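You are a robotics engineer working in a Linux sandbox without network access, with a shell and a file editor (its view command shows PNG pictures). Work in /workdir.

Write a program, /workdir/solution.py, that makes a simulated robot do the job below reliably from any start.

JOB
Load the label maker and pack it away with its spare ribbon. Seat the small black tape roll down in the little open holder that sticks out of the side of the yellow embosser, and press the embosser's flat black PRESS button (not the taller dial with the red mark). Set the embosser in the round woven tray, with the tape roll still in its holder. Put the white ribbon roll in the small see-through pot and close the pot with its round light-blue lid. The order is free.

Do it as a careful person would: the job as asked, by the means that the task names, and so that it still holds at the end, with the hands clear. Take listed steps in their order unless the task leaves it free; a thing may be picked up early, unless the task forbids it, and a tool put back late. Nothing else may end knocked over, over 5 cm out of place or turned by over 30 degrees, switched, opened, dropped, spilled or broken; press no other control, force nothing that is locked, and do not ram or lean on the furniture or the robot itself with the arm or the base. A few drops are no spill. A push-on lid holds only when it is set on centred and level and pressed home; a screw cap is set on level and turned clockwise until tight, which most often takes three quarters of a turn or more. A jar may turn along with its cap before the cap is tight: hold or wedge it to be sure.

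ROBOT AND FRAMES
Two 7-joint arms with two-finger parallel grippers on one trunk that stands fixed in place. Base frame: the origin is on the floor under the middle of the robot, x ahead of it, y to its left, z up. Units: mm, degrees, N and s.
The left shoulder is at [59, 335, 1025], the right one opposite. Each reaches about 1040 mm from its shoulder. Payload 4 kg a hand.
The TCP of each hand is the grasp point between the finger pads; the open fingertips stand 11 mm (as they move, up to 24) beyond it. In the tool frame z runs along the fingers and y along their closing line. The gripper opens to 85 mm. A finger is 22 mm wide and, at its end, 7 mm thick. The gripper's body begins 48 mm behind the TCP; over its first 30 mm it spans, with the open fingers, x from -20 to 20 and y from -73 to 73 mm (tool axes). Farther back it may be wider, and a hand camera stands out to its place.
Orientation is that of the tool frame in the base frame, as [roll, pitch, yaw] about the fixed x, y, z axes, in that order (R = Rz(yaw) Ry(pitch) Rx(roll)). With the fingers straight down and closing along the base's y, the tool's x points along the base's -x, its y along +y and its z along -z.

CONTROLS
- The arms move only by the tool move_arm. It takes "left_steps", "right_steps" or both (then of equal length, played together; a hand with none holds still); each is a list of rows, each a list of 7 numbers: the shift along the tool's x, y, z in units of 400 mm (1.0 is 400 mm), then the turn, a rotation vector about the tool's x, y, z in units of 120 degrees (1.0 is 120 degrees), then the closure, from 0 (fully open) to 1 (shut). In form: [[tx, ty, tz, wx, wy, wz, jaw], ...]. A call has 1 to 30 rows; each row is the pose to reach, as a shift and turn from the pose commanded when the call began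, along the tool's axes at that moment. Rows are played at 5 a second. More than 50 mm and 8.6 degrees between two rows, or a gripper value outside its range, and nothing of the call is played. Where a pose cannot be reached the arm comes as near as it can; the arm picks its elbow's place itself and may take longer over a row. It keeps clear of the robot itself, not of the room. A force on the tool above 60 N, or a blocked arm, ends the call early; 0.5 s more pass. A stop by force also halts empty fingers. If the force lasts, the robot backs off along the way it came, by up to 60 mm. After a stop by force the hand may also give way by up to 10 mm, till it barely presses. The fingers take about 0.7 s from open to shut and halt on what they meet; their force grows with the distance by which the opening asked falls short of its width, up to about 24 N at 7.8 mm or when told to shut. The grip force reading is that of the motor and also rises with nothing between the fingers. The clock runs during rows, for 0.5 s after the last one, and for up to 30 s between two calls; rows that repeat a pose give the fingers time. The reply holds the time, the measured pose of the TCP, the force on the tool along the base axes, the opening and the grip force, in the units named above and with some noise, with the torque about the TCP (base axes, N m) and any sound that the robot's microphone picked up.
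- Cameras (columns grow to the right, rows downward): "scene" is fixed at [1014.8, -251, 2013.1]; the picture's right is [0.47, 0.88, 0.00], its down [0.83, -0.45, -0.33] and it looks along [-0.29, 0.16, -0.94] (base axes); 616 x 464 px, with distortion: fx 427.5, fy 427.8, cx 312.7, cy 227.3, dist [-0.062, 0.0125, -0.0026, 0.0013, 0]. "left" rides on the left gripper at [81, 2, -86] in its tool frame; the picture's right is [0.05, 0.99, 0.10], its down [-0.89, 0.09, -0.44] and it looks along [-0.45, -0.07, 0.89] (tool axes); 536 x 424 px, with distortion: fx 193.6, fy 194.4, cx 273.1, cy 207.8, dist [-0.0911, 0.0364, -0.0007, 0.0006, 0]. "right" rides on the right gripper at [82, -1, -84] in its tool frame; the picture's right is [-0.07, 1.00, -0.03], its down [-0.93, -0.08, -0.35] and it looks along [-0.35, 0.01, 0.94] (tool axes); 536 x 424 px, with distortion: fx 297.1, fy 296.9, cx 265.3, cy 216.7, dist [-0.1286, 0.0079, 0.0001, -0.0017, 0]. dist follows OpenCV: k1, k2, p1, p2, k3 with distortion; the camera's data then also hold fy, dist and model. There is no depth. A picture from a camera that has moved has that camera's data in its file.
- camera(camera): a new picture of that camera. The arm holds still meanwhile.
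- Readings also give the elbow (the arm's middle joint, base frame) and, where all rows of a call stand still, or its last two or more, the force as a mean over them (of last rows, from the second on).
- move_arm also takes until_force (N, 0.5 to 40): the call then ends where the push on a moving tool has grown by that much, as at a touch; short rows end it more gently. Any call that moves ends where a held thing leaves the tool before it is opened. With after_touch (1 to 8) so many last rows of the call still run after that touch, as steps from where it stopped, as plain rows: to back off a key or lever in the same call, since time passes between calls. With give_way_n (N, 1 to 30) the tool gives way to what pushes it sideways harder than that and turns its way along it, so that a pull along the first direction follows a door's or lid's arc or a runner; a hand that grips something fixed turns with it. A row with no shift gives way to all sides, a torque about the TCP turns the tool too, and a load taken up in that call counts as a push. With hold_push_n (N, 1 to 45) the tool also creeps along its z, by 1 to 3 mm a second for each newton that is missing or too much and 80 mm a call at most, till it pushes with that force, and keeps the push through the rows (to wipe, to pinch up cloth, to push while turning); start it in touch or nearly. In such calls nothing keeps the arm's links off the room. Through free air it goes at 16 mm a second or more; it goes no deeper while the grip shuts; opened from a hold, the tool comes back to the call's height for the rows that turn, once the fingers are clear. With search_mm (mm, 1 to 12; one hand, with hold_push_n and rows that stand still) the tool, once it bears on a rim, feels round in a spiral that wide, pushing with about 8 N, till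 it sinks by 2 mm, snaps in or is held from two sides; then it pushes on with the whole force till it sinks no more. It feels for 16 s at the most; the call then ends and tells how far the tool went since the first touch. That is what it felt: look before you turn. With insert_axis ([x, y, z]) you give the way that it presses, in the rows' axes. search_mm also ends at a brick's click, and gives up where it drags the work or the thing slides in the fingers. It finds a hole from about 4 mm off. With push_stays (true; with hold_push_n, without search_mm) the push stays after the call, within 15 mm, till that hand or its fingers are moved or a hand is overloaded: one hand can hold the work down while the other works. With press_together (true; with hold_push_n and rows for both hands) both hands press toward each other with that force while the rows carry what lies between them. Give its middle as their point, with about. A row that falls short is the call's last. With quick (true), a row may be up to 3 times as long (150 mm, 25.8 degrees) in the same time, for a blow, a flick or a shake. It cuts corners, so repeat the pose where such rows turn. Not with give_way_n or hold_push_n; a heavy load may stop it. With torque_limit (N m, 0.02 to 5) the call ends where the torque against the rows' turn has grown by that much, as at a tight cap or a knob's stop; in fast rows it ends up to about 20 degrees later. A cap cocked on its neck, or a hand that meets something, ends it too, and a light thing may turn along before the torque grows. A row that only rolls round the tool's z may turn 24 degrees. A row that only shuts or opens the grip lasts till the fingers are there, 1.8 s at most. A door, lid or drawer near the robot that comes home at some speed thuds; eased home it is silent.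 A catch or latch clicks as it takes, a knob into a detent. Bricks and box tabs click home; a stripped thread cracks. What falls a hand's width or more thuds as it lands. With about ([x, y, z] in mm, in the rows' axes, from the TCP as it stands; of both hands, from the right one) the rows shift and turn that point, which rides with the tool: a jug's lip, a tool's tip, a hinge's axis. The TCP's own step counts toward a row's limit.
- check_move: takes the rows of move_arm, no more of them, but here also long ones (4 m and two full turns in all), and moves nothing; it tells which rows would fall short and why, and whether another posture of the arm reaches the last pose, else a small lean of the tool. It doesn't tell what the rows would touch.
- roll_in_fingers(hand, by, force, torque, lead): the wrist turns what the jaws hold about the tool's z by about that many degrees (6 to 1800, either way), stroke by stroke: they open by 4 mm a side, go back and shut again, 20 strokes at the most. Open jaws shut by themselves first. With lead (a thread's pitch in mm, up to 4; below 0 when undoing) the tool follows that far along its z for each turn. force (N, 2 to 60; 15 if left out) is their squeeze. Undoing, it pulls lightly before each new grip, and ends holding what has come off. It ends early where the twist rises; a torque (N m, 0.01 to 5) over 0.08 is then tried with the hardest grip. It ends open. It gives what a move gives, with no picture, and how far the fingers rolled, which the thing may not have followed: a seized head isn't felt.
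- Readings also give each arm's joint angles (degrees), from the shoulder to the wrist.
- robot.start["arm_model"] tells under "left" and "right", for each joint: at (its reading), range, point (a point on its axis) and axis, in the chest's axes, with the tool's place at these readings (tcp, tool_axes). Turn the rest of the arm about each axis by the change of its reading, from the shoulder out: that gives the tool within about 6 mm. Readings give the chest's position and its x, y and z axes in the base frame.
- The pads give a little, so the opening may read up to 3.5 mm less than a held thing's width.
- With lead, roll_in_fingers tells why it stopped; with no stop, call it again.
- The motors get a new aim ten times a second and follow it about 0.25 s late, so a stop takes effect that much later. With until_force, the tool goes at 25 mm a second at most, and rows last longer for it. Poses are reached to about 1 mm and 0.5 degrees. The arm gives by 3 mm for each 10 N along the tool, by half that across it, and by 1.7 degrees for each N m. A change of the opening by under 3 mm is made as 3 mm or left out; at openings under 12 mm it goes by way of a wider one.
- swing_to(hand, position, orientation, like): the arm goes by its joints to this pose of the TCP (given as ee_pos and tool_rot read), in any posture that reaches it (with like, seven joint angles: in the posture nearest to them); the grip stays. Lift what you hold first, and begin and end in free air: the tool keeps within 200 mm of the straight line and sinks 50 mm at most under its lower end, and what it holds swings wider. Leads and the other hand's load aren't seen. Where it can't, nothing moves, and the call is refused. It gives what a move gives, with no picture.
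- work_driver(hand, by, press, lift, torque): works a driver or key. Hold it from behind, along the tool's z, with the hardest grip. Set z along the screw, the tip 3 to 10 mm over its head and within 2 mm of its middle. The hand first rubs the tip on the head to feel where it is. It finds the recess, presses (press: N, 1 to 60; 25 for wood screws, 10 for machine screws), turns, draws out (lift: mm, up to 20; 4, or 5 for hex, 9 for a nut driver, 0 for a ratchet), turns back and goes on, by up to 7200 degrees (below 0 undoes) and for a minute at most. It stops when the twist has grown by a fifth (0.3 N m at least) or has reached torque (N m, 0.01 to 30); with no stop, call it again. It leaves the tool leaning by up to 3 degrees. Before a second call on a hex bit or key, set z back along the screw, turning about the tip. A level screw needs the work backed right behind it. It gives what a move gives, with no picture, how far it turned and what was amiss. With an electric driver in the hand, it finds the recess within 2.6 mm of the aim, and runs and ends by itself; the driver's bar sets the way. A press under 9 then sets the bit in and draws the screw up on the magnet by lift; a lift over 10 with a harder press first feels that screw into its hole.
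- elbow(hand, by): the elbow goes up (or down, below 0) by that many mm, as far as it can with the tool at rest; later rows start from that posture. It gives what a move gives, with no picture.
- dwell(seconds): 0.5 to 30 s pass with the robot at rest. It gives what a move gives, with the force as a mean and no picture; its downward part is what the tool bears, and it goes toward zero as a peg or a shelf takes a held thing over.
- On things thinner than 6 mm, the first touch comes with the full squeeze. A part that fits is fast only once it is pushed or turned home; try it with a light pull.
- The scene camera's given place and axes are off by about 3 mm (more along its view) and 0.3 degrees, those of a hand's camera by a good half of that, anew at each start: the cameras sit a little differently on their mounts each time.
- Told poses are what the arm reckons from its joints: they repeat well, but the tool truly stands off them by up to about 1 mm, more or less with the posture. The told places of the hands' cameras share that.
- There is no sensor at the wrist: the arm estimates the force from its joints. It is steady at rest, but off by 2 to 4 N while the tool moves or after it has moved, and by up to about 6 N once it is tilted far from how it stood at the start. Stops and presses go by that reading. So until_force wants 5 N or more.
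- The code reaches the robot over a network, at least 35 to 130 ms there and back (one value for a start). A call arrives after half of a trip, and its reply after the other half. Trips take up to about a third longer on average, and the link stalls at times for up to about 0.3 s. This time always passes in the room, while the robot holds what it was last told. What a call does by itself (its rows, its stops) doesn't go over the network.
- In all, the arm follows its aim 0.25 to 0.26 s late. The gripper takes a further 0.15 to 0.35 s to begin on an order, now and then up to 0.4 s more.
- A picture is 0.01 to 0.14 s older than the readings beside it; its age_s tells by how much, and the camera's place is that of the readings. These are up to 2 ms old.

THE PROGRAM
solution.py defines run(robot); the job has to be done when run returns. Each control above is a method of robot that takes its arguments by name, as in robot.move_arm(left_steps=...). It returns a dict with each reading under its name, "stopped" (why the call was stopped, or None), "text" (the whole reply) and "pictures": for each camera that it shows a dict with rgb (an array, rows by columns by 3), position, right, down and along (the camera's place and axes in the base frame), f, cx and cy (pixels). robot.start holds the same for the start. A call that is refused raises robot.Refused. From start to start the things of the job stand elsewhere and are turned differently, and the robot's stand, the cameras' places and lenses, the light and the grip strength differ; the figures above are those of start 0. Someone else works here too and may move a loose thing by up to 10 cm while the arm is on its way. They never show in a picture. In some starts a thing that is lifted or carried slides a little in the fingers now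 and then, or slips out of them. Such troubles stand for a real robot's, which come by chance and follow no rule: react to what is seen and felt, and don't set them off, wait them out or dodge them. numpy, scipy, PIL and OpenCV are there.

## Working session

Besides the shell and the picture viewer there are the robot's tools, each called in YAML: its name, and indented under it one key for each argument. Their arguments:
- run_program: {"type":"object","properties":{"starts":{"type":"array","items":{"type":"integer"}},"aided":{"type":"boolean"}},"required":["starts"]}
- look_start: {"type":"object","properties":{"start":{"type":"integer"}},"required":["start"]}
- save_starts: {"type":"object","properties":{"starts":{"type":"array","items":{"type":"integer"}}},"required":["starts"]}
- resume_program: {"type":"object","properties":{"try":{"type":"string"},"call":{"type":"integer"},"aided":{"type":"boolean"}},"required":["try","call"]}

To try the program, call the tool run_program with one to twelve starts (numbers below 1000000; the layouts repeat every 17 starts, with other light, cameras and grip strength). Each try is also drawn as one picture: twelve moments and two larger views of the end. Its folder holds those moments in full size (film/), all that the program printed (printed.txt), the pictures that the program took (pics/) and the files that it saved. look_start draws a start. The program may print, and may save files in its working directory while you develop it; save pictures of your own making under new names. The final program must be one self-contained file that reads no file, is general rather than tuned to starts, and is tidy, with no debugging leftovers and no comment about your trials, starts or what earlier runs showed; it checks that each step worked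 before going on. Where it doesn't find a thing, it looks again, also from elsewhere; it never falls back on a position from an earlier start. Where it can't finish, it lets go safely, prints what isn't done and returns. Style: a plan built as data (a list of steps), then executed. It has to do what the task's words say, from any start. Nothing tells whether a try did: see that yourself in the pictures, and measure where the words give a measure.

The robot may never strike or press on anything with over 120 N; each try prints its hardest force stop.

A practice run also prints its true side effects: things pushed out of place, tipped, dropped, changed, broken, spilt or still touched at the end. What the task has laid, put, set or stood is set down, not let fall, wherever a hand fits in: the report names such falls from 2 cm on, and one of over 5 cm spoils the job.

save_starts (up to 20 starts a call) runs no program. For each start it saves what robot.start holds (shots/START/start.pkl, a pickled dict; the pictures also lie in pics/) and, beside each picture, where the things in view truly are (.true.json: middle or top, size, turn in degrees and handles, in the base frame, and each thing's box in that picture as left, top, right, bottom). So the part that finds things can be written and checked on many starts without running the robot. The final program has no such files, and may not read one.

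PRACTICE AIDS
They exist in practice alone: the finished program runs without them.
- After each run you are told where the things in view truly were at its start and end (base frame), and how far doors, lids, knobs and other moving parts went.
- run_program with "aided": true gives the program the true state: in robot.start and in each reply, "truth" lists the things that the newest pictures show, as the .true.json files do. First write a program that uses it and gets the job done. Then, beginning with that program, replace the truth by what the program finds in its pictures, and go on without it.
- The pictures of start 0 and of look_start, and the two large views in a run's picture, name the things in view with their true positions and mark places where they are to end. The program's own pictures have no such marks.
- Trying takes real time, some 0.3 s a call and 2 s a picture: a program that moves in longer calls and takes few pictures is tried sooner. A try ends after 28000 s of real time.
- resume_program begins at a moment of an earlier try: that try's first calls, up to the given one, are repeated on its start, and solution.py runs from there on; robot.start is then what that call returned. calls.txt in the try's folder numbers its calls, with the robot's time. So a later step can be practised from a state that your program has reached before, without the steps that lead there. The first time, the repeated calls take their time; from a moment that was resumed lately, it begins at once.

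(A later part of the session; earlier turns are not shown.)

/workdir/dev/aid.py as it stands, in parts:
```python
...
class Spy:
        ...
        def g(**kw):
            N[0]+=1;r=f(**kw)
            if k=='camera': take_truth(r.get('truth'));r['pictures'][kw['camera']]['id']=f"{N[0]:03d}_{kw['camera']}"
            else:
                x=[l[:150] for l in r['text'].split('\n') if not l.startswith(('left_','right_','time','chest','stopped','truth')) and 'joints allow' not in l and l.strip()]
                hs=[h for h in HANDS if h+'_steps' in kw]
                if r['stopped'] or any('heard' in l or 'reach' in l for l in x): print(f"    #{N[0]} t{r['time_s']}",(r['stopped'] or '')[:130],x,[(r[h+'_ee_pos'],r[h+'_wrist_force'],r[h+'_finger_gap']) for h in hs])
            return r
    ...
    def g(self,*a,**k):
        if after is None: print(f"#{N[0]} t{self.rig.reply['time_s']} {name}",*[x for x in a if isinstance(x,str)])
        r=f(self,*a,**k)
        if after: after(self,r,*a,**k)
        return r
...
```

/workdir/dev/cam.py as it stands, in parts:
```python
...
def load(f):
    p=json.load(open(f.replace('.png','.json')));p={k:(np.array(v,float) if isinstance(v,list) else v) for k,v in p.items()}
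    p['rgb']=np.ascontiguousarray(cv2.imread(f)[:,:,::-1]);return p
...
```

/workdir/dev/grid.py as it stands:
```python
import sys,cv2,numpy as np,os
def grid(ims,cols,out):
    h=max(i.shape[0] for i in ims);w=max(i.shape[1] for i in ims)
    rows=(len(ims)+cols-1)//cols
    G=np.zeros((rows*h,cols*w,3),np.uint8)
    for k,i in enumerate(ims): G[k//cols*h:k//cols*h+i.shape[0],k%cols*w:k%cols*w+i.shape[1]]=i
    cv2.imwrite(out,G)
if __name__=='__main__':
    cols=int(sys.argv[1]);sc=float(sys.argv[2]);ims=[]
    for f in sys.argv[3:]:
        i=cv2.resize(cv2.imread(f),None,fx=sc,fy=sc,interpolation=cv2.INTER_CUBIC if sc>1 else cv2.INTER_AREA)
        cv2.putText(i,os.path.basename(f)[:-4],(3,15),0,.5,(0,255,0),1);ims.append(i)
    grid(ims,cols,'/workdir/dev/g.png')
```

run_program:
  starts: [5,1,3]
  aided: true

```text
start 5: the program ran to its end; ended at 354 s after 221 calls; force stops 0; side effects: none; picture: runs/011_start5/film.png
truly, at the start (base frame, mm): embossing tape roll middle [643.0, 202.0, 912.0], turned 101.0 degrees; tape embosser tape bay top [729.0, 125.0, 915.0], turned 100.0 degrees; tape embosser press button middle [717.0, 55.0, 954.0], slid to -0.0 (shut 0.0, open 3.0); tape embosser middle [757.0, 84.0, 928.0], turned 100.0 degrees; seagrass tray middle [731.0, -263.0, 930.0], turned -120.0 degrees; ribbon roll middle [619.0, 110.0, 916.0], turned 141.0 degrees; weaning pot middle [737.0, 233.0, 929.0], turned -17.0 degrees; lid middle [644.0, 377.0, 911.0], turned -127.0 degrees
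truly, at the end (base frame, mm): embossing tape roll middle [730.0, 125.0, 922.0], turned 40.0 degrees; tape embosser tape bay top [729.0, 125.0, 915.0], turned 100.0 degrees; tape embosser press button middle [717.0, 55.0, 954.0], slid to -0.0 (shut 0.0, open 3.0); tape embosser middle [757.0, 84.0, 928.0], turned 100.0 degrees; seagrass tray middle [731.0, -263.0, 930.0], turned -120.0 degrees; ribbon roll middle [690.0, 234.0, 927.0], turned -71.0 degrees; weaning pot middle [686.0, 238.0, 929.0], turned -20.0 degrees; lid middle [644.0, 377.0, 911.0], turned -127.0 degrees; stain brush middle [733.0, 439.0, 923.0], turned -23.0 degrees; stained shirt middle [713.0, 633.0, 918.0], turned -86.0 degrees
truly, parts that move: tape embosser press button slides from 0 (shut) to 3 (open) mm: -0 at the start, -0 to 2.1 on the way, -0 at the end; tape embosser size wheel turns from 0 (shut) to 180 (open) degrees: 0 at the start, 0 to 0 on the way, 0 at the end; sorting island colours bin turns from 0 (shut) to 38 (open) degrees: -0 at the start, -0 to -0 on the way, -0 at the end

start 1: the program ran to its end; ended at 366 s after 211 calls; force stops 0; side effects: weaning pot tipped; ribbon on the floor; weaning pot was pushed out of place; weaning pot was dropped, not set down; picture: runs/011_start1/film.png
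truly, at the start (base frame, mm): embossing tape roll middle [664.0, -14.0, 905.0], turned -80.0 degrees; tape embosser tape bay top [848.0, 5.0, 908.0], turned -5.0 degrees; tape embosser press button middle [784.0, 35.0, 948.0], slid to -0.0 (shut 0.0, open 3.0); tape embosser middle [802.0, -11.0, 922.0], turned -5.0 degrees; seagrass tray middle [774.0, -291.0, 923.0], turned -3.0 degrees; ribbon roll middle [605.0, -9.0, 909.0], turned -93.0 degrees; weaning pot middle [609.0, 341.0, 923.0], turned -18.0 degrees; lid middle [643.0, 180.0, 904.0], turned -111.0 degrees; stain brush middle [716.0, 386.0, 916.0], turned 40.0 degrees
truly, at the end (base frame, mm): embossing tape roll middle [670.0, 9.0, 905.0], turned -98.0 degrees; tape embosser tape bay top [848.0, 5.0, 908.0], turned -5.0 degrees; tape embosser press button middle [784.0, 35.0, 948.0], slid to -0.0 (shut 0.0, open 3.0); tape embosser middle [802.0, -11.0, 922.0], turned -5.0 degrees; seagrass tray middle [774.0, -291.0, 923.0], turned -3.0 degrees; ribbon roll middle [-173.0, 410.0, 9.0], turned 153.0 degrees; weaning pot middle [359.0, 411.0, 28.0], turned 31.0 degrees; stain brush middle [716.0, 386.0, 916.0], turned 40.0 degrees; lid middle [643.0, 180.0, 904.0], turned -111.0 degrees; stained shirt middle [709.0, 595.0, 912.0], turned -91.0 degrees
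truly, parts that move: tape embosser press button slides from 0 (shut) to 3 (open) mm: -0 at the start, -0 to -0 on the way, -0 at the end; sorting island whites bin turns from 0 (shut) to 38 (open) degrees: -0 at the start, -0 to -0 on the way, -0 at the end; tape embosser size wheel turns from 0 (shut) to 180 (open) degrees: 0 at the start, 0 to 0 on the way, 0 at the end; sorting island colours bin turns from 0 (shut) to 38 (open) degrees: -0 at the start, -0 to -0 on the way, -0 at the end

start 3: the program ran to its end; ended at 482 s after 278 calls; force stops 0; side effects: weaning pot was pushed out of place; picture: runs/011_start3/film.png
truly, at the start (base frame, mm): embossing tape roll middle [698.0, 234.0, 907.0], turned -159.0 degrees; tape embosser tape bay top [837.0, 57.0, 910.0], turned -82.0 degrees; tape embosser press button middle [853.0, 126.0, 950.0], slid to -0.0 (shut 0.0, open 3.0); tape embosser middle [811.0, 99.0, 924.0], turned -82.0 degrees; seagrass tray middle [780.0, -171.0, 925.0], turned 110.0 degrees; ribbon roll middle [579.0, 203.0, 911.0], turned 120.0 degrees; weaning pot middle [715.0, 361.0, 925.0], turned -7.0 degrees; tape embosser size wheel middle [773.0, 115.0, 957.0], turned to 0.0 degrees (shut 0.0, open 180.0)
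truly, at the end (base frame, mm): embossing tape roll middle [715.0, 84.0, 907.0], turned -70.0 degrees; tape embosser tape bay top [895.0, 47.0, 910.0], turned -82.0 degrees; tape embosser press button middle [911.0, 116.0, 950.0], slid to -0.0 (shut 0.0, open 3.0); tape embosser middle [869.0, 89.0, 924.0], turned -82.0 degrees; seagrass tray middle [780.0, -171.0, 925.0], turned 110.0 degrees; ribbon roll middle [646.0, 422.0, 924.0], turned 80.0 degrees; weaning pot middle [643.0, 418.0, 934.0], turned -30.0 degrees; stain brush middle [599.0, 497.0, 918.0], turned 60.0 degrees; lid middle [651.0, 444.0, 906.0], turned -79.0 degrees; stained shirt middle [654.0, 672.0, 914.0], turned -84.0 degrees
truly, parts that move: tape embosser press button slides from 0 (shut) to 3 (open) mm: -0 at the start, -0 to -0 on the way, -0 at the end; tape embosser size wheel turns from 0 (shut) to 180 (open) degrees: 0 at the start, 0 to 0 on the way, 0 at the end; sorting island colours bin turns from 0 (shut) to 38 (open) degrees: -0 at the start, -0 to -0 on the way, -0 at the end
```

```bash
cd /workdir; cut -c1-330 runs/011_start5/printed.txt | head -150
```

```text
#2 t13.8 survey
    003_scene tray [ 728.2 -267.5  900. ] 0.0 like 0.98 err [-2.8 -4.5 -6. ] 0.0 tilt 0
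    003_scene embosser [758.1  61.7 900. ] 99.8 like 1.09 err [-2.6 -1.1 -6. ] -0.2 tilt 0
    003_scene lid [640.1 375.7 900. ] 0.0 like 1.42 err [-3.9 -1.3 -6. ] 0.0 tilt 0
    003_scene pot [734.9 229.6 900. ] -0.0 like 1.28 err [-2.1 -3.4 -6. ] -0.0 tilt 0
    003_scene tape [639.8 200.8 900. ] -0.0 like 0.96 err [-3.2 -1.2 -6. ] -0.0 tilt 0
    003_scene ribbon [615.8 107.1 900. ] 0.0 like 1.42 err [-3.2 -2.9 -6. ] 0.0 tilt 0
#3 t13.8 feel_counter
    lower short 0.0 give [0.4 0.7 1.1]
    #6 t23.6 stopped in row 8 (left hand): the force on the tool changed by as much as was asked; the commanded pose now lies on the row's line [] [([632.8, 288.2, 930.1], [-1.2, 0.0, 1.0], 0.0)]
    #7 t24.8 stopped in row 3 (left hand): the force on the tool changed by as much as was asked; the commanded pose now lies on the row's line [] [([632.7, 288.2, 930.1], [-1.0, -1.1, 0.6], 0.0)]
    lower short 35.6 give [0. 0. 0.]
    floor 905.1 906.0
#7 t24.8 survey
    010_scene tray [ 729.6 -267.1  905.1] 0.0 like 0.93 err [-1.4 -4.1 -0.9] 0.0 tilt 0
    010_scene embosser [759.6  60.2 905.1] 99.9 like 1.02 err [-1.1 -2.6 -0.9] -0.1 tilt 0
    010_scene lid [642.  373.1 905.1] -0.0 like 1.42 err [-2.  -3.9 -0.9] -0.0 tilt 0
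    010_scene pot [736.3 227.5 905.1] -0.0 like 1.28 err [-0.7 -5.5 -0.9] -0.0 tilt 0
    010_scene tape [641.6 199.1 905.1] 0.0 like 0.98 err [-1.4 -2.9 -0.9] 0.0 tilt 0
    010_scene ribbon [617.7 105.7 905.1] 0.0 like 1.42 err [-1.3 -4.3 -0.9] 0.0 tilt 0
#10 t29.5 carry_embosser
#10 t29.5 inspect tray
    012_right tray [ 731.2 -261.7  905.1] -0.0 like 0.78 err [ 0.2  1.3 -0.9] -0.0 tilt 0
#12 t33.0 inspect embosser
    015_left embosser [763.5  64.2 905.1] 100.1 like 1.48 err [ 2.8  1.4 -0.9] 0.1 tilt 0
    carry cost 13 Place(foot=array([ 719.9, -254.2,  910.4]), yaw=100) 66.0
    018_right embosser NOT SEEN [760.7  62.8 906. ]
Setback: the embosser is not where it was
#18 t46.2 survey
    021_scene tray [ 733.5 -263.   905.1] 0.0 like 0.96 err [ 2.5 -0.  -0.9] 0.0 tilt 0
    021_scene embosser [763.7  63.9 905.1] 100.1 like 0.92 err [ 3.   1.1 -0.9] 0.1 tilt 0
    021_scene lid [645.8 377.1 905.1] -0.0 like 1.43 err [ 1.8  0.1 -0.9] -0.0 tilt 0
    021_scene pot [740.2 231.7 905.1] -0.0 like 1.29 err [ 3.2 -1.3 -0.9] -0.0 tilt 0
    021_scene tape [645.5 203.1 905.1] -0.0 like 0.94 err [ 2.5  1.1 -0.9] -0.0 tilt 0
    021_scene ribbon [621.6 109.8 905.1] 0.0 like 1.42 err [ 2.6 -0.2 -0.9] 0.0 tilt 0
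#21 t51.6 carry_embosser
#21 t51.6 inspect tray
    023_right tray [ 731.2 -261.9  905.1] 0.0 like 0.79 err [ 0.2  1.1 -0.9] 0.0 tilt 0
#23 t55.1 inspect embosser
    026_left embosser [763.8  64.4 905.1] 100.1 like 1.48 err [ 3.   1.6 -0.9] 0.1 tilt 0
    carry cost 13 Place(foot=array([ 719.8, -254.5,  910.4]), yaw=100) 66.0
    029_right embosser NOT SEEN [760.7  62.8 906. ]
Setback: the embosser is not where it was
#29 t69.2 survey
    032_scene tray [ 733.5 -262.5  905.1] 0.0 like 0.94 err [ 2.5  0.5 -0.9] 0.0 tilt 0
    032_scene embosser [763.5  64.6 905.1] 99.9 like 0.98 err [ 2.8  1.8 -0.9] -0.1 tilt 0
    032_scene lid [645.9 377.7 905.1] -0.0 like 1.42 err [ 1.9  0.7 -0.9] -0.0 tilt 0
    032_scene pot [740.2 232.  905.1] -0.0 like 1.29 err [ 3.2 -1.  -0.9] -0.0 tilt 0
    032_scene tape [645.6 203.6 905.1] -0.0 like 0.93 err [ 2.6  1.6 -0.9] -0.0 tilt 0
    032_scene ribbon [621.7 110.3 905.1] -0.0 like 1.42 err [ 2.7  0.3 -0.9] -0.0 tilt 0
#32 t74.1 carry_embosser
#32 t74.1 inspect tray
    034_right tray [ 731.3 -261.6  905.1] -0.0 like 0.78 err [ 0.3  1.4 -0.9] -0.0 tilt 0
#34 t77.0 inspect embosser
    037_left embosser [763.5  64.2 905.1] 100.2 like 1.48 err [ 2.8  1.4 -0.9] 0.2 tilt 0
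    carry cost 13 Place(foot=array([ 719.9, -254.1,  910.4]), yaw=100) 66.0
    040_right embosser NOT SEEN [760.7  62.8 906. ]
Setback: the embosser is not where it was
#40 t91.2 survey
    043_scene tray [ 733.5 -262.9  905.1] 0.0 like 0.96 err [ 2.5  0.1 -0.9] 0.0 tilt 0
    043_scene embosser [763.2  64.9 905.1] 99.7 like 0.96 err [ 2.4  2.  -0.9] -0.3 tilt 0
    043_scene lid [645.8 377.2 905.1] -0.0 like 1.42 err [ 1.8  0.2 -0.9] -0.0 tilt 0
    043_scene pot [740.3 231.7 905.1] -0.0 like 1.29 err [ 3.3 -1.3 -0.9] -0.0 tilt 0
    043_scene tape [645.5 203.2 905.1] 0.0 like 1.00 err [ 2.5  1.2 -0.9] 0.0 tilt 0
    043_scene ribbon [621.7 109.8 905.1] 0.0 like 1.42 err [ 2.7 -0.2 -0.9] 0.0 tilt 0
#43 t96.8 carry_embosser
#43 t96.8 inspect tray
    045_right tray [ 731.5 -261.7  905.1] 0.0 like 0.77 err [ 0.5  1.3 -0.9] 0.0 tilt 0
#45 t100.4 inspect embosser
    048_left embosser [763.4  64.1 905.1] 100.1 like 1.45 err [ 2.7  1.3 -0.9] 0.1 tilt 0
    carry cost 13 Place(foot=array([ 715.5, -267.1,  910.4]), yaw=100) 66.0
    051_right embosser NOT SEEN [760.7  62.8 906. ]
Setback: the embosser is not where it was
#51 t115.1 survey
    054_scene tray [ 733.8 -263.7  905.1] 0.0 like 0.96 err [ 2.8 -0.7 -0.9] 0.0 tilt 0
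    054_scene embosser [763.6  63.9 905.1] 99.8 like 0.94 err [ 2.9  1.  -0.9] -0.2 tilt 0
    054_scene lid [646.1 376.5 905.1] 0.0 like 1.42 err [ 2.1 -0.5 -0.9] 0.0 tilt 0
    054_scene pot [740.5 230.9 905.1] -0.0 like 1.24 err [ 3.5 -2.1 -0.9] -0.0 tilt 0
    054_scene tape [645.8 202.5 905.1] -0.0 like 0.96 err [ 2.8  0.5 -0.9] -0.0 tilt 0
    054_scene ribbon [622.  109.1 905.1] 0.0 like 1.50 err [ 3.  -0.9 -0.9] 0.0 tilt 0
#54 t120.2 carry_embosser
#54 t120.2 inspect tray
    056_right tray [ 731.6 -261.5  905.1] -0.0 like 0.79 err [ 0.6  1.5 -0.9] -0.0 tilt 0
#56 t123.7 inspect embosser
    059_left embosser [763.5  64.2 905.1] 100.1 like 1.45 err [ 2.7  1.4 -0.9] 0.1 tilt 0
    carry cost 13 Place(foot=array([ 715.6, -266.9,  910.4]), yaw=100) 66.0
    062_right embosser NOT SEEN [760.7  62.8 906. ]
Setback: the embosser is not where it was
#62 t138.3 survey
    065_scene tray [ 733.6 -263.4  905.1] 0.0 like 0.96 err [ 2.6 -0.4 -0.9] 0.0 tilt 0
    065_scene embosser [763.5  64.1 905.1] 99.8 like 1.02 err [ 2.8  1.3 -0.9] -0.2 tilt 0
    065_scene lid [646.  376.8 905.1] -0.0 like 1.43 err [ 2.  -0.2 -0.9] -0.0 tilt 0
    065_scene pot [740.3 231.2 905.1] -0.0 like 1.29 err [ 3.3 -1.8 -0.9] -0.0 tilt 0
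    065_scene tape [645.7 202.8 905.1] -0.0 like 0.91 err [ 2.7  0.8 -0.9] -0.0 tilt 0
    065_scene ribbon [621.8 109.4 905.1] -0.0 like 1.42 err [ 2.8 -0.6 -0.9] -0.0 tilt 0
#65 t144.6 carry_embosser
#65 t144.6 inspect tray
    067_right tray [ 731.3 -261.7  905.1] -0.0 like 0.81 err [ 0.3  1.3 -0.9] -0.0 tilt 0
#67 t147.6 inspect embosser
    070_left embosser [763.5  64.1 905.1] 100.2 like 1.48 err [ 2.7  1.3 -0.9] 0.2 tilt 0
    carry cost 13 Place(foot=array([ 720. , -254.3,  910.4]), yaw=100) 66.0
    073_right embosser NOT SEEN [760.7  62.8 906. ]
Setback: the embosser is not where it was
#75 t167.5 pick_up tape
#75 t167.5 survey
    076_scene tray [ 733.6 -263.3  905.1] 0.0 like 0.98 err [ 2.6 -0.3 -0.9] 0.0 tilt 0
    076_scene embosser [763.3  64.2 905.1] 99.7 like 1.02 err [ 2.5  1.3 -0.9] -0.3 tilt 0
    076_scene lid [645.9 376.9 905.1] 0.0 like 1.42 err [ 1.9 -0.1 -0.9] 0.0 tilt 0
    076_scene pot [740.3 231.3 905.1] -0.0 like 1.30 err [ 3.3 -1.7 -0.9] -0.0 tilt 0
    076_scene tape [645.6 202.8 905.1] -0.0 like 0.95 err [ 2.6  0.8 -0.9] -0.0 tilt 0
    076_scene ribbon [621.7 109.5 905.1] 0.0 like 1.42 err [ 2.7 -0.5 -0.9] 0.0 tilt 0
    078_left tape [645.8 203.5 905.1] 0.0 like 1.50 err [ 2.8  1.5 -0.9] 0.0 tilt 0
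    lower short 0.0 give [ 0.  -1.2 -2.1]
#82 t177.0 put_in_place tape
      ~ tape now [ 710.  183. 1001.] (was [643. 202. 906.]) tilt 0
    held left lean 9 seen-above [-2.4 -0.1 -4.9] delta [-0.2  0.6 -1. ] share 0.85 offset [  1.2   1.8 -28. ] true [  2.9   0.4 -26.4] tilt 0
    085_left embosser [762.6  62.6 905.1] 100.2 like 1.36 err [ 1.8 -0.3 -0.9] 0.2 tilt 0
    lower short 0.0 give [-0.8 -0.9 -0.8]
    lower short 0.0 give [-0.2 -1.2  0. ]
      ~ tape now [730. 125. 916.] (was [ 710.  183. 1001.]) tilt 0
    093_left embosser [762.3  62.5 905.1] 100.2 like 1.39 err [ 1.6 -0.3 -0.9] 0.2 tilt 0
    093_left tape [732.2 123.4 914.8] -0.0 like 0.72 err [ 2.2 -1.6 -1.2] -0.0 tilt 0
#93 t194.0 press embosser click
    095_left embosser [763.3  64.  905.1] 100.2 like 1.45 err [ 2.5  1.2 -0.9] 0.2 tilt 0
    lower short 0.0 give [-0.  -0.8 -1.5]
    #98 t201.4  ['heard: click'] [([721.6, 53.5, 981.0], [-2.7, 0.9, 6.5], 0.0)]
#99 t202.9 pick_up ribbon
    102_left ribbon [621.8 109.3 905.1] -0.0 like 1.50 err [ 2.8 -0.7 -0.9] -0.0 tilt 0
    lower short 0.0 give [-0.4 -0.9 -1.8]
#106 t212.9 put_in_place ribbon
      ~ ribbon now [669. 236. 996.] (was [619. 110. 906.]) tilt 0
    held left lean 6 seen-above [-0.3  0.  -0.4] delta [ 0.6  0.8 -0.5] share 0.82 offset [  3.3   1.9 -32.9] true [  5.5   0.  -32. ] tilt 0
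    109_left pot [739.4 234.4 905.1] -0.0 like 1.50 err [ 2.4  1.4 -0.9] -0.0 tilt 0
    #112 t221.7 stopped in row 10 (left hand): the force on the tool changed by as much as was asked; the commanded pose now lies on the row's lin [] [([738.6, 231.8, 970.6], [-1.8, -0.4, 1.9], 34.8)]
    #113 t222.9 stopped in row 3 (left hand): the force on the tool changed by as much as was asked; the commanded pose now lies on the row's line [] [([738.4, 231.6, 970.7], [-1.6, -0.9, 1.4], 34.8)]
    lower short 27.6 give [0. 0. 0.]
      ~ ribbon now [690. 234. 910.] (was [669. 236. 996.]) tilt 90
      ~ pot now [686. 238. 906.] (was [737. 233. 906.]) tilt 0
    119_left pot [688.8 239.2 905.1] 0.0 like 1.50 err [ 2.8  1.2 -0.9] 0.0 tilt 0
    119_left ribbon NOT SEEN [690. 234. 910.]
Setback: the ribbon is not where it was
#119 t229.1 survey
    121_scene tray [ 733.6 -263.4  905.1] 0.0 like 0.96 err [ 2.6 -0.4 -0.9] 0.0 tilt 0
    121_scene embosser [763.2  64.9 905.1] 99.6 like 0.82 err [ 2.4  2.  -0.9] -0.4 tilt 0
    121_scene lid [645.9 376.9 905.1] -0.0 like 1.42 err [ 1.9 -0.1 -0.9] -0.0 tilt 0
    121_scene pot [689.6 236.6 905.1] -0.0 like 0.42 err [ 3.6 -1.4 -0.9] -0.0 tilt 0
    121_scene tape [732.8 124.9 914.8] 0.0 like 0.88 err [ 2.8 -0.1 -1.2] 0.0 tilt 0
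    121_scene ribbon NOT SEEN [690. 234. 910.]
#121 t232.5 pick_up ribbon
#121 t232.5 survey
```

```bash
cd /workdir && cat > dev/log.sh <<'E'
#!/bin/bash
sed -e 's/stopped in row \([0-9]*\) (\([a-z]*\) hand): the force on the tool changed by as much as was asked[^[]*/TOUCH row \1 \2 /' /workdir/runs/$1/printed.txt | grep -v '^ *$' | awk '!(/_scene/ && !/NOT SEEN/)' | cut -c1-${2:-230}
E
chmod +x dev/log.sh; dev/log.sh 011_start1 | awk '/pick_up tape/{f=1} f' | head -48; echo; dev/log.sh 011_start3 | grep -v "inspect\|survey\|carry_emb" | head -120
```

```text
#70 t142.2 pick_up tape
#70 t142.2 survey
    073_left tape [665.6 -13.6 898.5] -0.0 like 1.50 err [ 1.6  0.4 -0.5] -0.0 tilt 0
    lower short 0.0 give [0.5 0.7 0. ]
#77 t154.1 put_in_place tape
      ~ tape now [825.  14. 994.] (was [664. -14. 899.]) tilt 1
    held left lean 30 seen-above [-1.5  0.2 -2.5] delta [ 0.3  1.6 -1.4] share 0.98 offset [ 10.5   0.8 -30.1] true [ 10.4  -0.1 -27. ] tilt 1
    080_left embosser NOT SEEN [780.6  -9.1 899. ]
Setback: the embosser is not where it was
#80 t157.7 survey
      ~ tape now [ 423.  410. 1078.] (was [825.  14. 994.]) tilt 5
#82 t162.0 pick_up tape
#82 t162.0 put_in_place tape
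      ~ tape now [825.  13. 993.] (was [ 423.  410. 1078.]) tilt 1
    held left lean 30 seen-above [-1.5  0.2 -2.5] delta [ 0.3  1.6 -1.4] share 1.00 offset [ 10.5   0.8 -30.1] true [ 10.4  -0.1 -27.4] tilt 1
    084_left embosser NOT SEEN [780.6  -9.1 899. ]
Setback: the embosser is not where it was
#84 t166.6 survey
      ~ tape now [ 423.  410. 1078.] (was [825.  13. 993.]) tilt 5
#86 t171.1 pick_up tape
#86 t171.1 put_in_place tape
      ~ tape now [825.  14. 994.] (was [ 423.  410. 1078.]) tilt 1
    held left lean 30 seen-above [-1.5  0.2 -2.5] delta [ 0.3  1.6 -1.5] share 0.98 offset [ 10.6   0.8 -30.1] true [ 10.6   0.6 -27.4] tilt 1
    088_left embosser NOT SEEN [780.6  -9.1 899. ]
Setback: the embosser is not where it was
#88 t175.7 survey
      ~ tape now [ 422.  410. 1078.] (was [825.  14. 994.]) tilt 5
#90 t180.2 pick_up tape
#90 t180.2 put_in_place tape
      ~ tape now [825.  13. 993.] (was [ 422.  410. 1078.]) tilt 1
    held left lean 30 seen-above [-1.5  0.2 -2.5] delta [ 0.2  1.6 -1.5] share 1.00 offset [ 10.6   0.8 -30.2] true [ 10.6   0.2 -28. ] tilt 1
    092_left embosser NOT SEEN [780.6  -9.1 899. ]
Setback: the embosser is not where it was
#92 t184.8 survey
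      ~ tape now [ 422.  410. 1078.] (was [825.  13. 993.]) tilt 5
#94 t189.2 pick_up tape
#94 t189.2 put_in_place tape
      ~ tape now [825.  13. 994.] (was [ 422.  410. 1078.]) tilt 1
    held left lean 30 seen-above [-1.5  0.2 -2.5] delta [ 0.2  1.6 -1.6] share 1.00 offset [ 10.7   0.8 -30.2] true [ 10.4  -0.2 -27.3] tilt 1
    096_left embosser NOT SEEN [780.6  -9.1 899. ]
Setback: the embosser is not where it was
#96 t193.9 survey
      ~ tape now [ 422.  410. 1078.] (was [825.  13. 994.]) tilt 5
#98 t198.2 pick_up tape
#98 t198.2 put_in_place tape
      ~ tape now [825.  13. 995.] (was [ 422.  410. 1078.]) tilt 1
    held left lean 30 seen-above [-1.5  0.2 -2.5] delta [ 0.2  1.6 -1.7] share 1.00 offset [ 10.7   0.8 -30.3] true [  9.7  -0.6 -26.1] tilt 1
    100_left embosser NOT SEEN [780.6  -9.1 899. ]

#3 t14.2 feel_counter
    lower short 0.0 give [ 0.3  0.1 -0.1]
    #6 t23.3 TOUCH row 9 left [] [([613.1, 327.7, 925.7], [-0.6, 0.2, -0.4], 0.0)]
    #7 t24.4 TOUCH row 3 left [] [([613.1, 327.6, 925.7], [-1.0, -0.6, -0.2], 0.0)]
    lower short 31.2 give [0. 0. 0.]
    floor 900.7 901.0
    012_right tray [ 780.3 -169.   900.7] 0.0 like 0.58 err [ 0.3  2.  -0.3] 0.0 tilt 0
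    015_left embosser [808.8 118.4 900.7] -82.1 like 1.48 err [ 0.8 -1.9 -0.3] -0.1 tilt 0
    carry cost 15 Place(foot=array([ 758.4, -162.6,  906. ]), yaw=-100) 66.0
      ~ embosser now [866.  110.3 901. ] (was [808.  120.3 901. ]) tilt 0
    018_right embosser [865.7 111.4 900.7] -82.3 like 1.26 err [-0.3  1.1 -0.3] -0.3 tilt 0
    carry cost 20 Place(foot=array([ 764.2, -176.7,  906. ]), yaw=-100) 66.0
    022_right embosser NOT SEEN [866.  110.3 901. ]
Setback: the embosser is not where it was
    027_right tray [ 779.3 -169.   900.7] 0.0 like 0.56 err [-0.7  2.  -0.3] 0.0 tilt 0
    030_left embosser [868.1 108.  900.7] -82.1 like 1.48 err [ 2.1 -2.3 -0.3] -0.1 tilt 0
    carry cost 20 Place(foot=array([ 763.2, -176.7,  906. ]), yaw=-100) 66.0
    033_right embosser NOT SEEN [866.  110.3 901. ]
Setback: the embosser is not where it was
    038_right tray [ 780.2 -169.4  900.7] 0.0 like 0.58 err [ 0.2  1.6 -0.3] 0.0 tilt 0
    041_left embosser [868.2 107.9 900.7] -82.1 like 1.50 err [ 2.2 -2.4 -0.3] -0.1 tilt 0
    carry cost 20 Place(foot=array([ 764.2, -177.1,  906. ]), yaw=-100) 66.0
    044_right embosser NOT SEEN [866.  110.3 901. ]
Setback: the embosser is not where it was
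    049_right tray [ 780.3 -169.1  900.7] 0.0 like 0.56 err [ 0.3  1.9 -0.3] 0.0 tilt 0
    052_left embosser [868.5 108.3 900.7] -82.1 like 1.50 err [ 2.4 -2.  -0.3] -0.1 tilt 0
    carry cost 20 Place(foot=array([ 764.3, -176.8,  906. ]), yaw=-100) 66.0
    055_right embosser NOT SEEN [866.  110.3 901. ]
Setback: the embosser is not where it was
    060_right tray [ 780.2 -169.2  900.7] 0.0 like 0.57 err [ 0.2  1.8 -0.3] 0.0 tilt 0
    063_left embosser [868.1 108.2 900.7] -82.1 like 1.48 err [ 2.1 -2.1 -0.3] -0.1 tilt 0
    carry cost 20 Place(foot=array([ 764.1, -176.9,  906. ]), yaw=-100) 66.0
    066_right embosser NOT SEEN [866.  110.3 901. ]
Setback: the embosser is not where it was
    071_right tray [ 780.5 -169.3  900.7] 0.0 like 0.58 err [ 0.5  1.7 -0.3] 0.0 tilt 0
    074_left embosser [868.2 108.3 900.7] -82.1 like 1.50 err [ 2.1 -2.  -0.3] -0.1 tilt 0
    carry cost 20 Place(foot=array([ 764.4, -177. ,  906. ]), yaw=-100) 66.0
    077_right embosser NOT SEEN [866.  110.3 901. ]
Setback: the embosser is not where it was
#79 t181.8 pick_up tape
    082_left tape [701.6 229.4 900.7] 0.0 like 1.50 err [ 3.6 -4.6 -0.3] 0.0 tilt 0
    lower short 0.0 give [-1.  -0.1  0.2]
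#86 t190.8 put_in_place tape
#86 t190.8 set_aside
    lower short 0.0 give [-0.6  0.1  0.4]
Setback: the embosser calls for another grasp
      ~ tape now [651. 184. 901.] (was [698. 234. 901.]) tilt 0
#93 t206.0 pick_up tape
    095_left tape [654.8 178.6 900.7] -0.0 like 1.50 err [ 3.8 -5.4 -0.3] -0.0 tilt 0
    lower short 0.0 give [-1.2  0.   0.2]
#99 t214.9 put_in_place tape
#99 t214.9 set_aside
    lower short 0.0 give [-0.8  0.7  0.6]
Setback: the embosser calls for another grasp
      ~ tape now [672. 121. 901.] (was [651. 184. 901.]) tilt 0
#106 t228.6 pick_up tape
    108_left tape [675.1 115.3 900.7] -0.0 like 1.50 err [ 3.1 -5.7 -0.3] -0.0 tilt 0
    lower short 0.0 give [-0.4  0.1  0.2]
#112 t238.2 put_in_place tape
#112 t238.2 set_aside
    lower short 0.0 give [-1.1 -0.1  0.6]
Setback: the embosser calls for another grasp
      ~ tape now [656.  57. 901.] (was [672. 121. 901.]) tilt 0
#119 t252.9 pick_up tape
    121_left tape [658.2  51.4 900.7] 0.0 like 1.50 err [ 2.2 -5.6 -0.3] 0.0 tilt 0
    lower short 0.0 give [-0.7 -0.4 -0.2]
#125 t264.3 put_in_place tape
#125 t264.3 set_aside
    lower short 0.0 give [-0.5 -0.2  0.3]
Setback: the embosser calls for another grasp
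      ~ tape now [714.  88. 901.] (was [656.  57. 901.]) tilt 0
#132 t280.7 pick_up tape
    134_left tape [719.3  87.2 900.7] -0.0 like 1.50 err [ 5.3 -0.8 -0.3] -0.0 tilt 0
    lower short 0.0 give [0.3 0.4 0.8]
#138 t291.9 put_in_place tape
#138 t291.9 set_aside
    lower short 0.0 give [ 0.1 -0.4  1.6]
Setback: the embosser calls for another grasp
      ~ tape now [667.  41. 901.] (was [714.  88. 901.]) tilt 0
#145 t307.9 pick_up tape
    147_left tape [669.5  35.3 900.7] 0.0 like 1.50 err [ 2.5 -5.7 -0.3] 0.0 tilt 0
    lower short 0.0 give [-0.7  0.4  0.3]
#151 t318.0 put_in_place tape
#151 t318.0 set_aside
    lower short 0.0 give [-0.1 -0.1  0.4]
Setback: the embosser calls for another grasp
#157 t333.9 pick_up ribbon
      ~ tape now [715.  84. 901.] (was [667.  41. 901.]) tilt 0
    159_left ribbon [577.4 202.1 900.7] -0.0 like 1.50 err [-1.6 -0.9 -0.3] -0.0 tilt 0
    lower short 0.0 give [-0.6 -0.1  0.8]
#163 t343.8 put_in_place ribbon
      ~ ribbon now [642. 357. 991.] (was [579. 203. 901.]) tilt 0
    held left lean 3 seen-above [ 0.4 -0.  -7.7] delta [-0.5 -0.5 -0.9] share 0.81 offset [  2.6  -0.4 -35.5] true [  0.5   0.9 -35. ] tilt 0
    166_left pot [714.3 359.6 900.7] -0.0 like 1.50 err [-0.7 -1.4 -0.3] -0.0 tilt 0
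    #169 t354.2 TOUCH row 12 left [] [([714.8, 359.3, 966.5], [1.1, 1.1, 1.3], 34.7)]
    #170 t355.4 TOUCH row 3 left [] [([714.8, 359.0, 966.5], [0.0, 1.3, -0.1], 34.7)]
    lower short 25.3 give [0. 0. 0.]
      ~ ribbon now [646. 422. 914.] (was [642. 357. 991.]) tilt 0
      ~ pot now [643. 418. 910.] (was [715. 361. 901.]) tilt 0
      ~ lid now [651. 444. 901.] (was [640. 416. 901.]) tilt 0
    176_left pot [663.1 422.7 900.7] -0.0 like 0.58 err [20.1  4.7 -9.3] -0.0 tilt 0
    176_left ribbon NOT SEEN [646. 422. 914.]
Setback: the ribbon is not where it was
    178_scene lid NOT SEEN [651. 444. 901.]
    178_scene lid NOT SEEN [651. 444. 901.]
    178_scene ribbon NOT SEEN [646. 422. 914.]
#178 t365.1 pick_up ribbon
    179_scene lid NOT SEEN [651. 444. 901.]
    179_scene lid NOT SEEN [651. 444. 901.]
    179_scene ribbon NOT SEEN [646. 422. 914.]
    181_left ribbon NOT SEEN [646. 422. 914.]
    183_left ribbon NOT SEEN [646. 422. 914.]
    185_left ribbon NOT SEEN [646. 422. 914.]
    187_left ribbon NOT SEEN [646. 422. 914.]
    190_right ribbon NOT SEEN [646. 422. 914.]
    192_right ribbon NOT SEEN [646. 422. 914.]
    194_right ribbon NOT SEEN [646. 422. 914.]
    196_right ribbon NOT SEEN [646. 422. 914.]
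Setback: the ribbon is nowhere to be seen
    198_scene lid NOT SEEN [651. 444. 901.]
```

```bash
cd /workdir/dev && python grid.py 3 1.1 ../runs/011_start5/pics/{018_right,085_left,093_left,109_left,119_left}.png ../runs/011_start1/pics/080_left.png
```

```text
[ WARN:0@0.009] global loadsave.cpp:275 findDecoder imread_('../runs/011_start5/pics/018_right.png'): can't open/read file: check file path/integrity
Traceback (most recent call last):
  File "/workdir/dev/grid.py", line 11, in <module>
    i=cv2.resize(cv2.imread(f),None,fx=sc,fy=sc,interpolation=cv2.INTER_CUBIC if sc>1 else cv2.INTER_AREA)
cv2.error: OpenCV(4.12.0) /io/opencv/modules/imgproc/src/resize.cpp:4208: error: (-215:Assertion failed) !ssize.empty() in function 'resize'
```

View /workdir/dev/g.png

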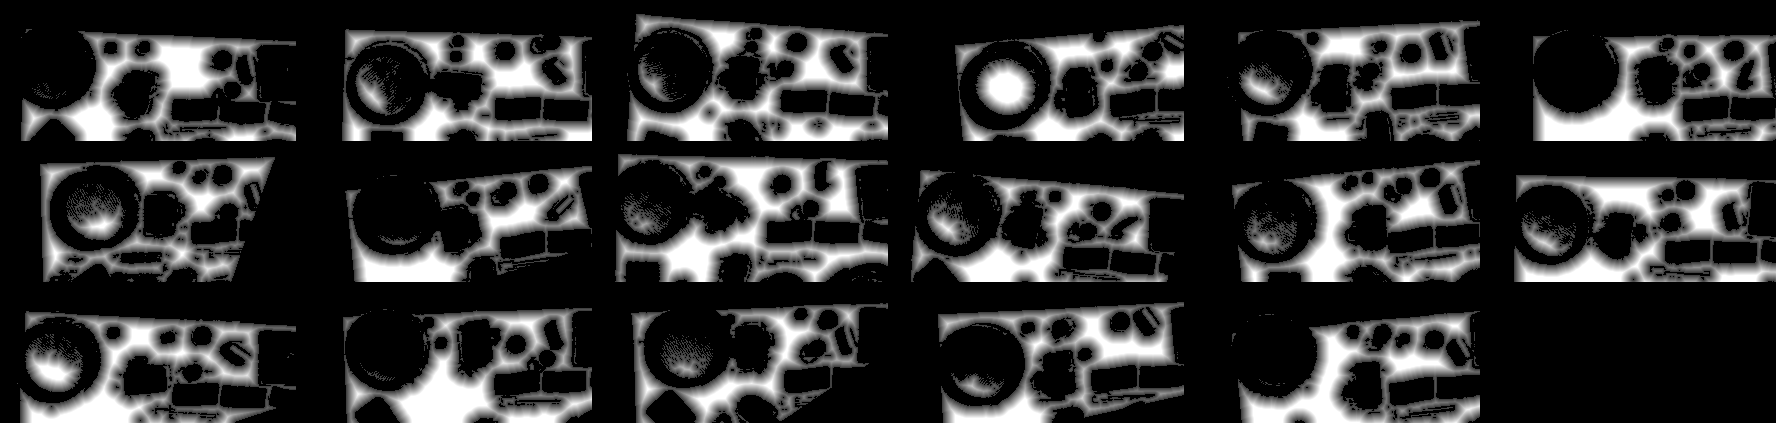

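```bash
cd /workdir && ls runs/011_start5 ; ls runs/011_start5/pics/*.png | xargs -n1 basename | tr '\n' ' '; head -30 runs/011_start5/calls.txt | cut -c1-150
```

```text
calls.txt
film
film.png
log.json
pics
printed.txt
solution.py
000_left.png 000_right.png 000_scene.png 005_scene.png 014_scene.png 016_right.png 020_left.png 024_right.png 028_scene.png 030_right.png 034_left.png 038_right.png 042_scene.png 044_right.png 048_left.png 052_right.png 056_scene.png 058_right.png 062_left.png 066_right.png 070_scene.png 072_right.png 076_left.png 080_right.png 084_scene.png 086_right.png 090_left.png 094_right.png 097_scene.png 099_left.png 102_left.png 107_left.png 116_left.png 118_left.png 126_left.png 130_left.png 134_left.png 145_left.png 148_scene.png 149_scene.png 151_left.png 153_left.png 155_left.png 157_left.png 161_right.png 163_right.png 165_right.png 167_right.png 169_scene.png 170_scene.png 172_left.png 174_left.png 176_left.png 178_left.png 182_right.png 184_right.png 186_right.png 188_right.png 190_scene.png 191_scene.png 193_left.png 195_left.png 197_left.png 199_left.png 202_right.png 205_right.png 207_right.png 209_right.png 211_scene.png 212_scene.png 214_left.png 216_left.png 218_left.png 220_left.png 223_right.png 226_right.png 228_right.png 230_right.png 232_scene.png 233_scene.png 235_left.png 237_left.png 239_left.png 241_left.png 244_right.png 246_right.png 249_right.png 251_right.png 253_scene.png 1 7.1 s swing_to
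2 13.8 s swing_to
3 13.9 s camera
4 18.0 s move_arm
5 21.4 s move_arm
6 23.6 s move_arm
7 24.8 s move_arm
8 27.3 s move_arm
9 29.5 s move_arm
10 29.6 s camera
11 33.0 s move_arm
12 33.0 s camera
13 35.5 s move_arm
14 38.7 s move_arm
15 38.7 s camera
16 44.4 s move_arm
17 46.2 s move_arm
18 46.2 s camera
19 47.1 s move_arm
20 51.6 s move_arm
21 51.7 s camera
22 55.1 s move_arm
23 55.2 s camera
24 57.8 s move_arm
25 61.8 s move_arm
26 61.9 s camera
27 68.2 s move_arm
28 69.2 s move_arm
29 69.3 s camera
30 70.2 s move_arm
```

```bash
cd /workdir/dev && cat > pics.py <<'E'
import sys,json,glob,cv2,numpy as np
from grid import grid
def files(run):
    L=[x for x in json.load(open(f'/workdir/runs/{run}/log.json')) if x['kind']=='view']
    F=[f for f in sorted(glob.glob(f'/workdir/runs/{run}/pics/*.png')) if '/000_' not in f]
    return {x['id']:(f,x) for x,f in zip(L,F)}
if __name__=='__main__':
    cols=int(sys.argv[1]);sc=float(sys.argv[2]);ims=[]
    for a in sys.argv[3:]:
        if 'start' in a: F=files(a);run=a;continue
        k=[k for k in F if int(k.split('_')[0])==int(a)][0]
        i=cv2.resize(cv2.imread(F[k][0]),None,fx=sc,fy=sc,interpolation=cv2.INTER_CUBIC if sc>1 else cv2.INTER_AREA)
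        cv2.putText(i,run+' '+k,(3,15),0,.5,(0,255,0),1);ims.append(i)
    grid(ims,cols,'/workdir/dev/g.png')
E
python pics.py 3 1 011_start5 18 85 93 109 119 011_start1 80
```

```text
(no output)
```

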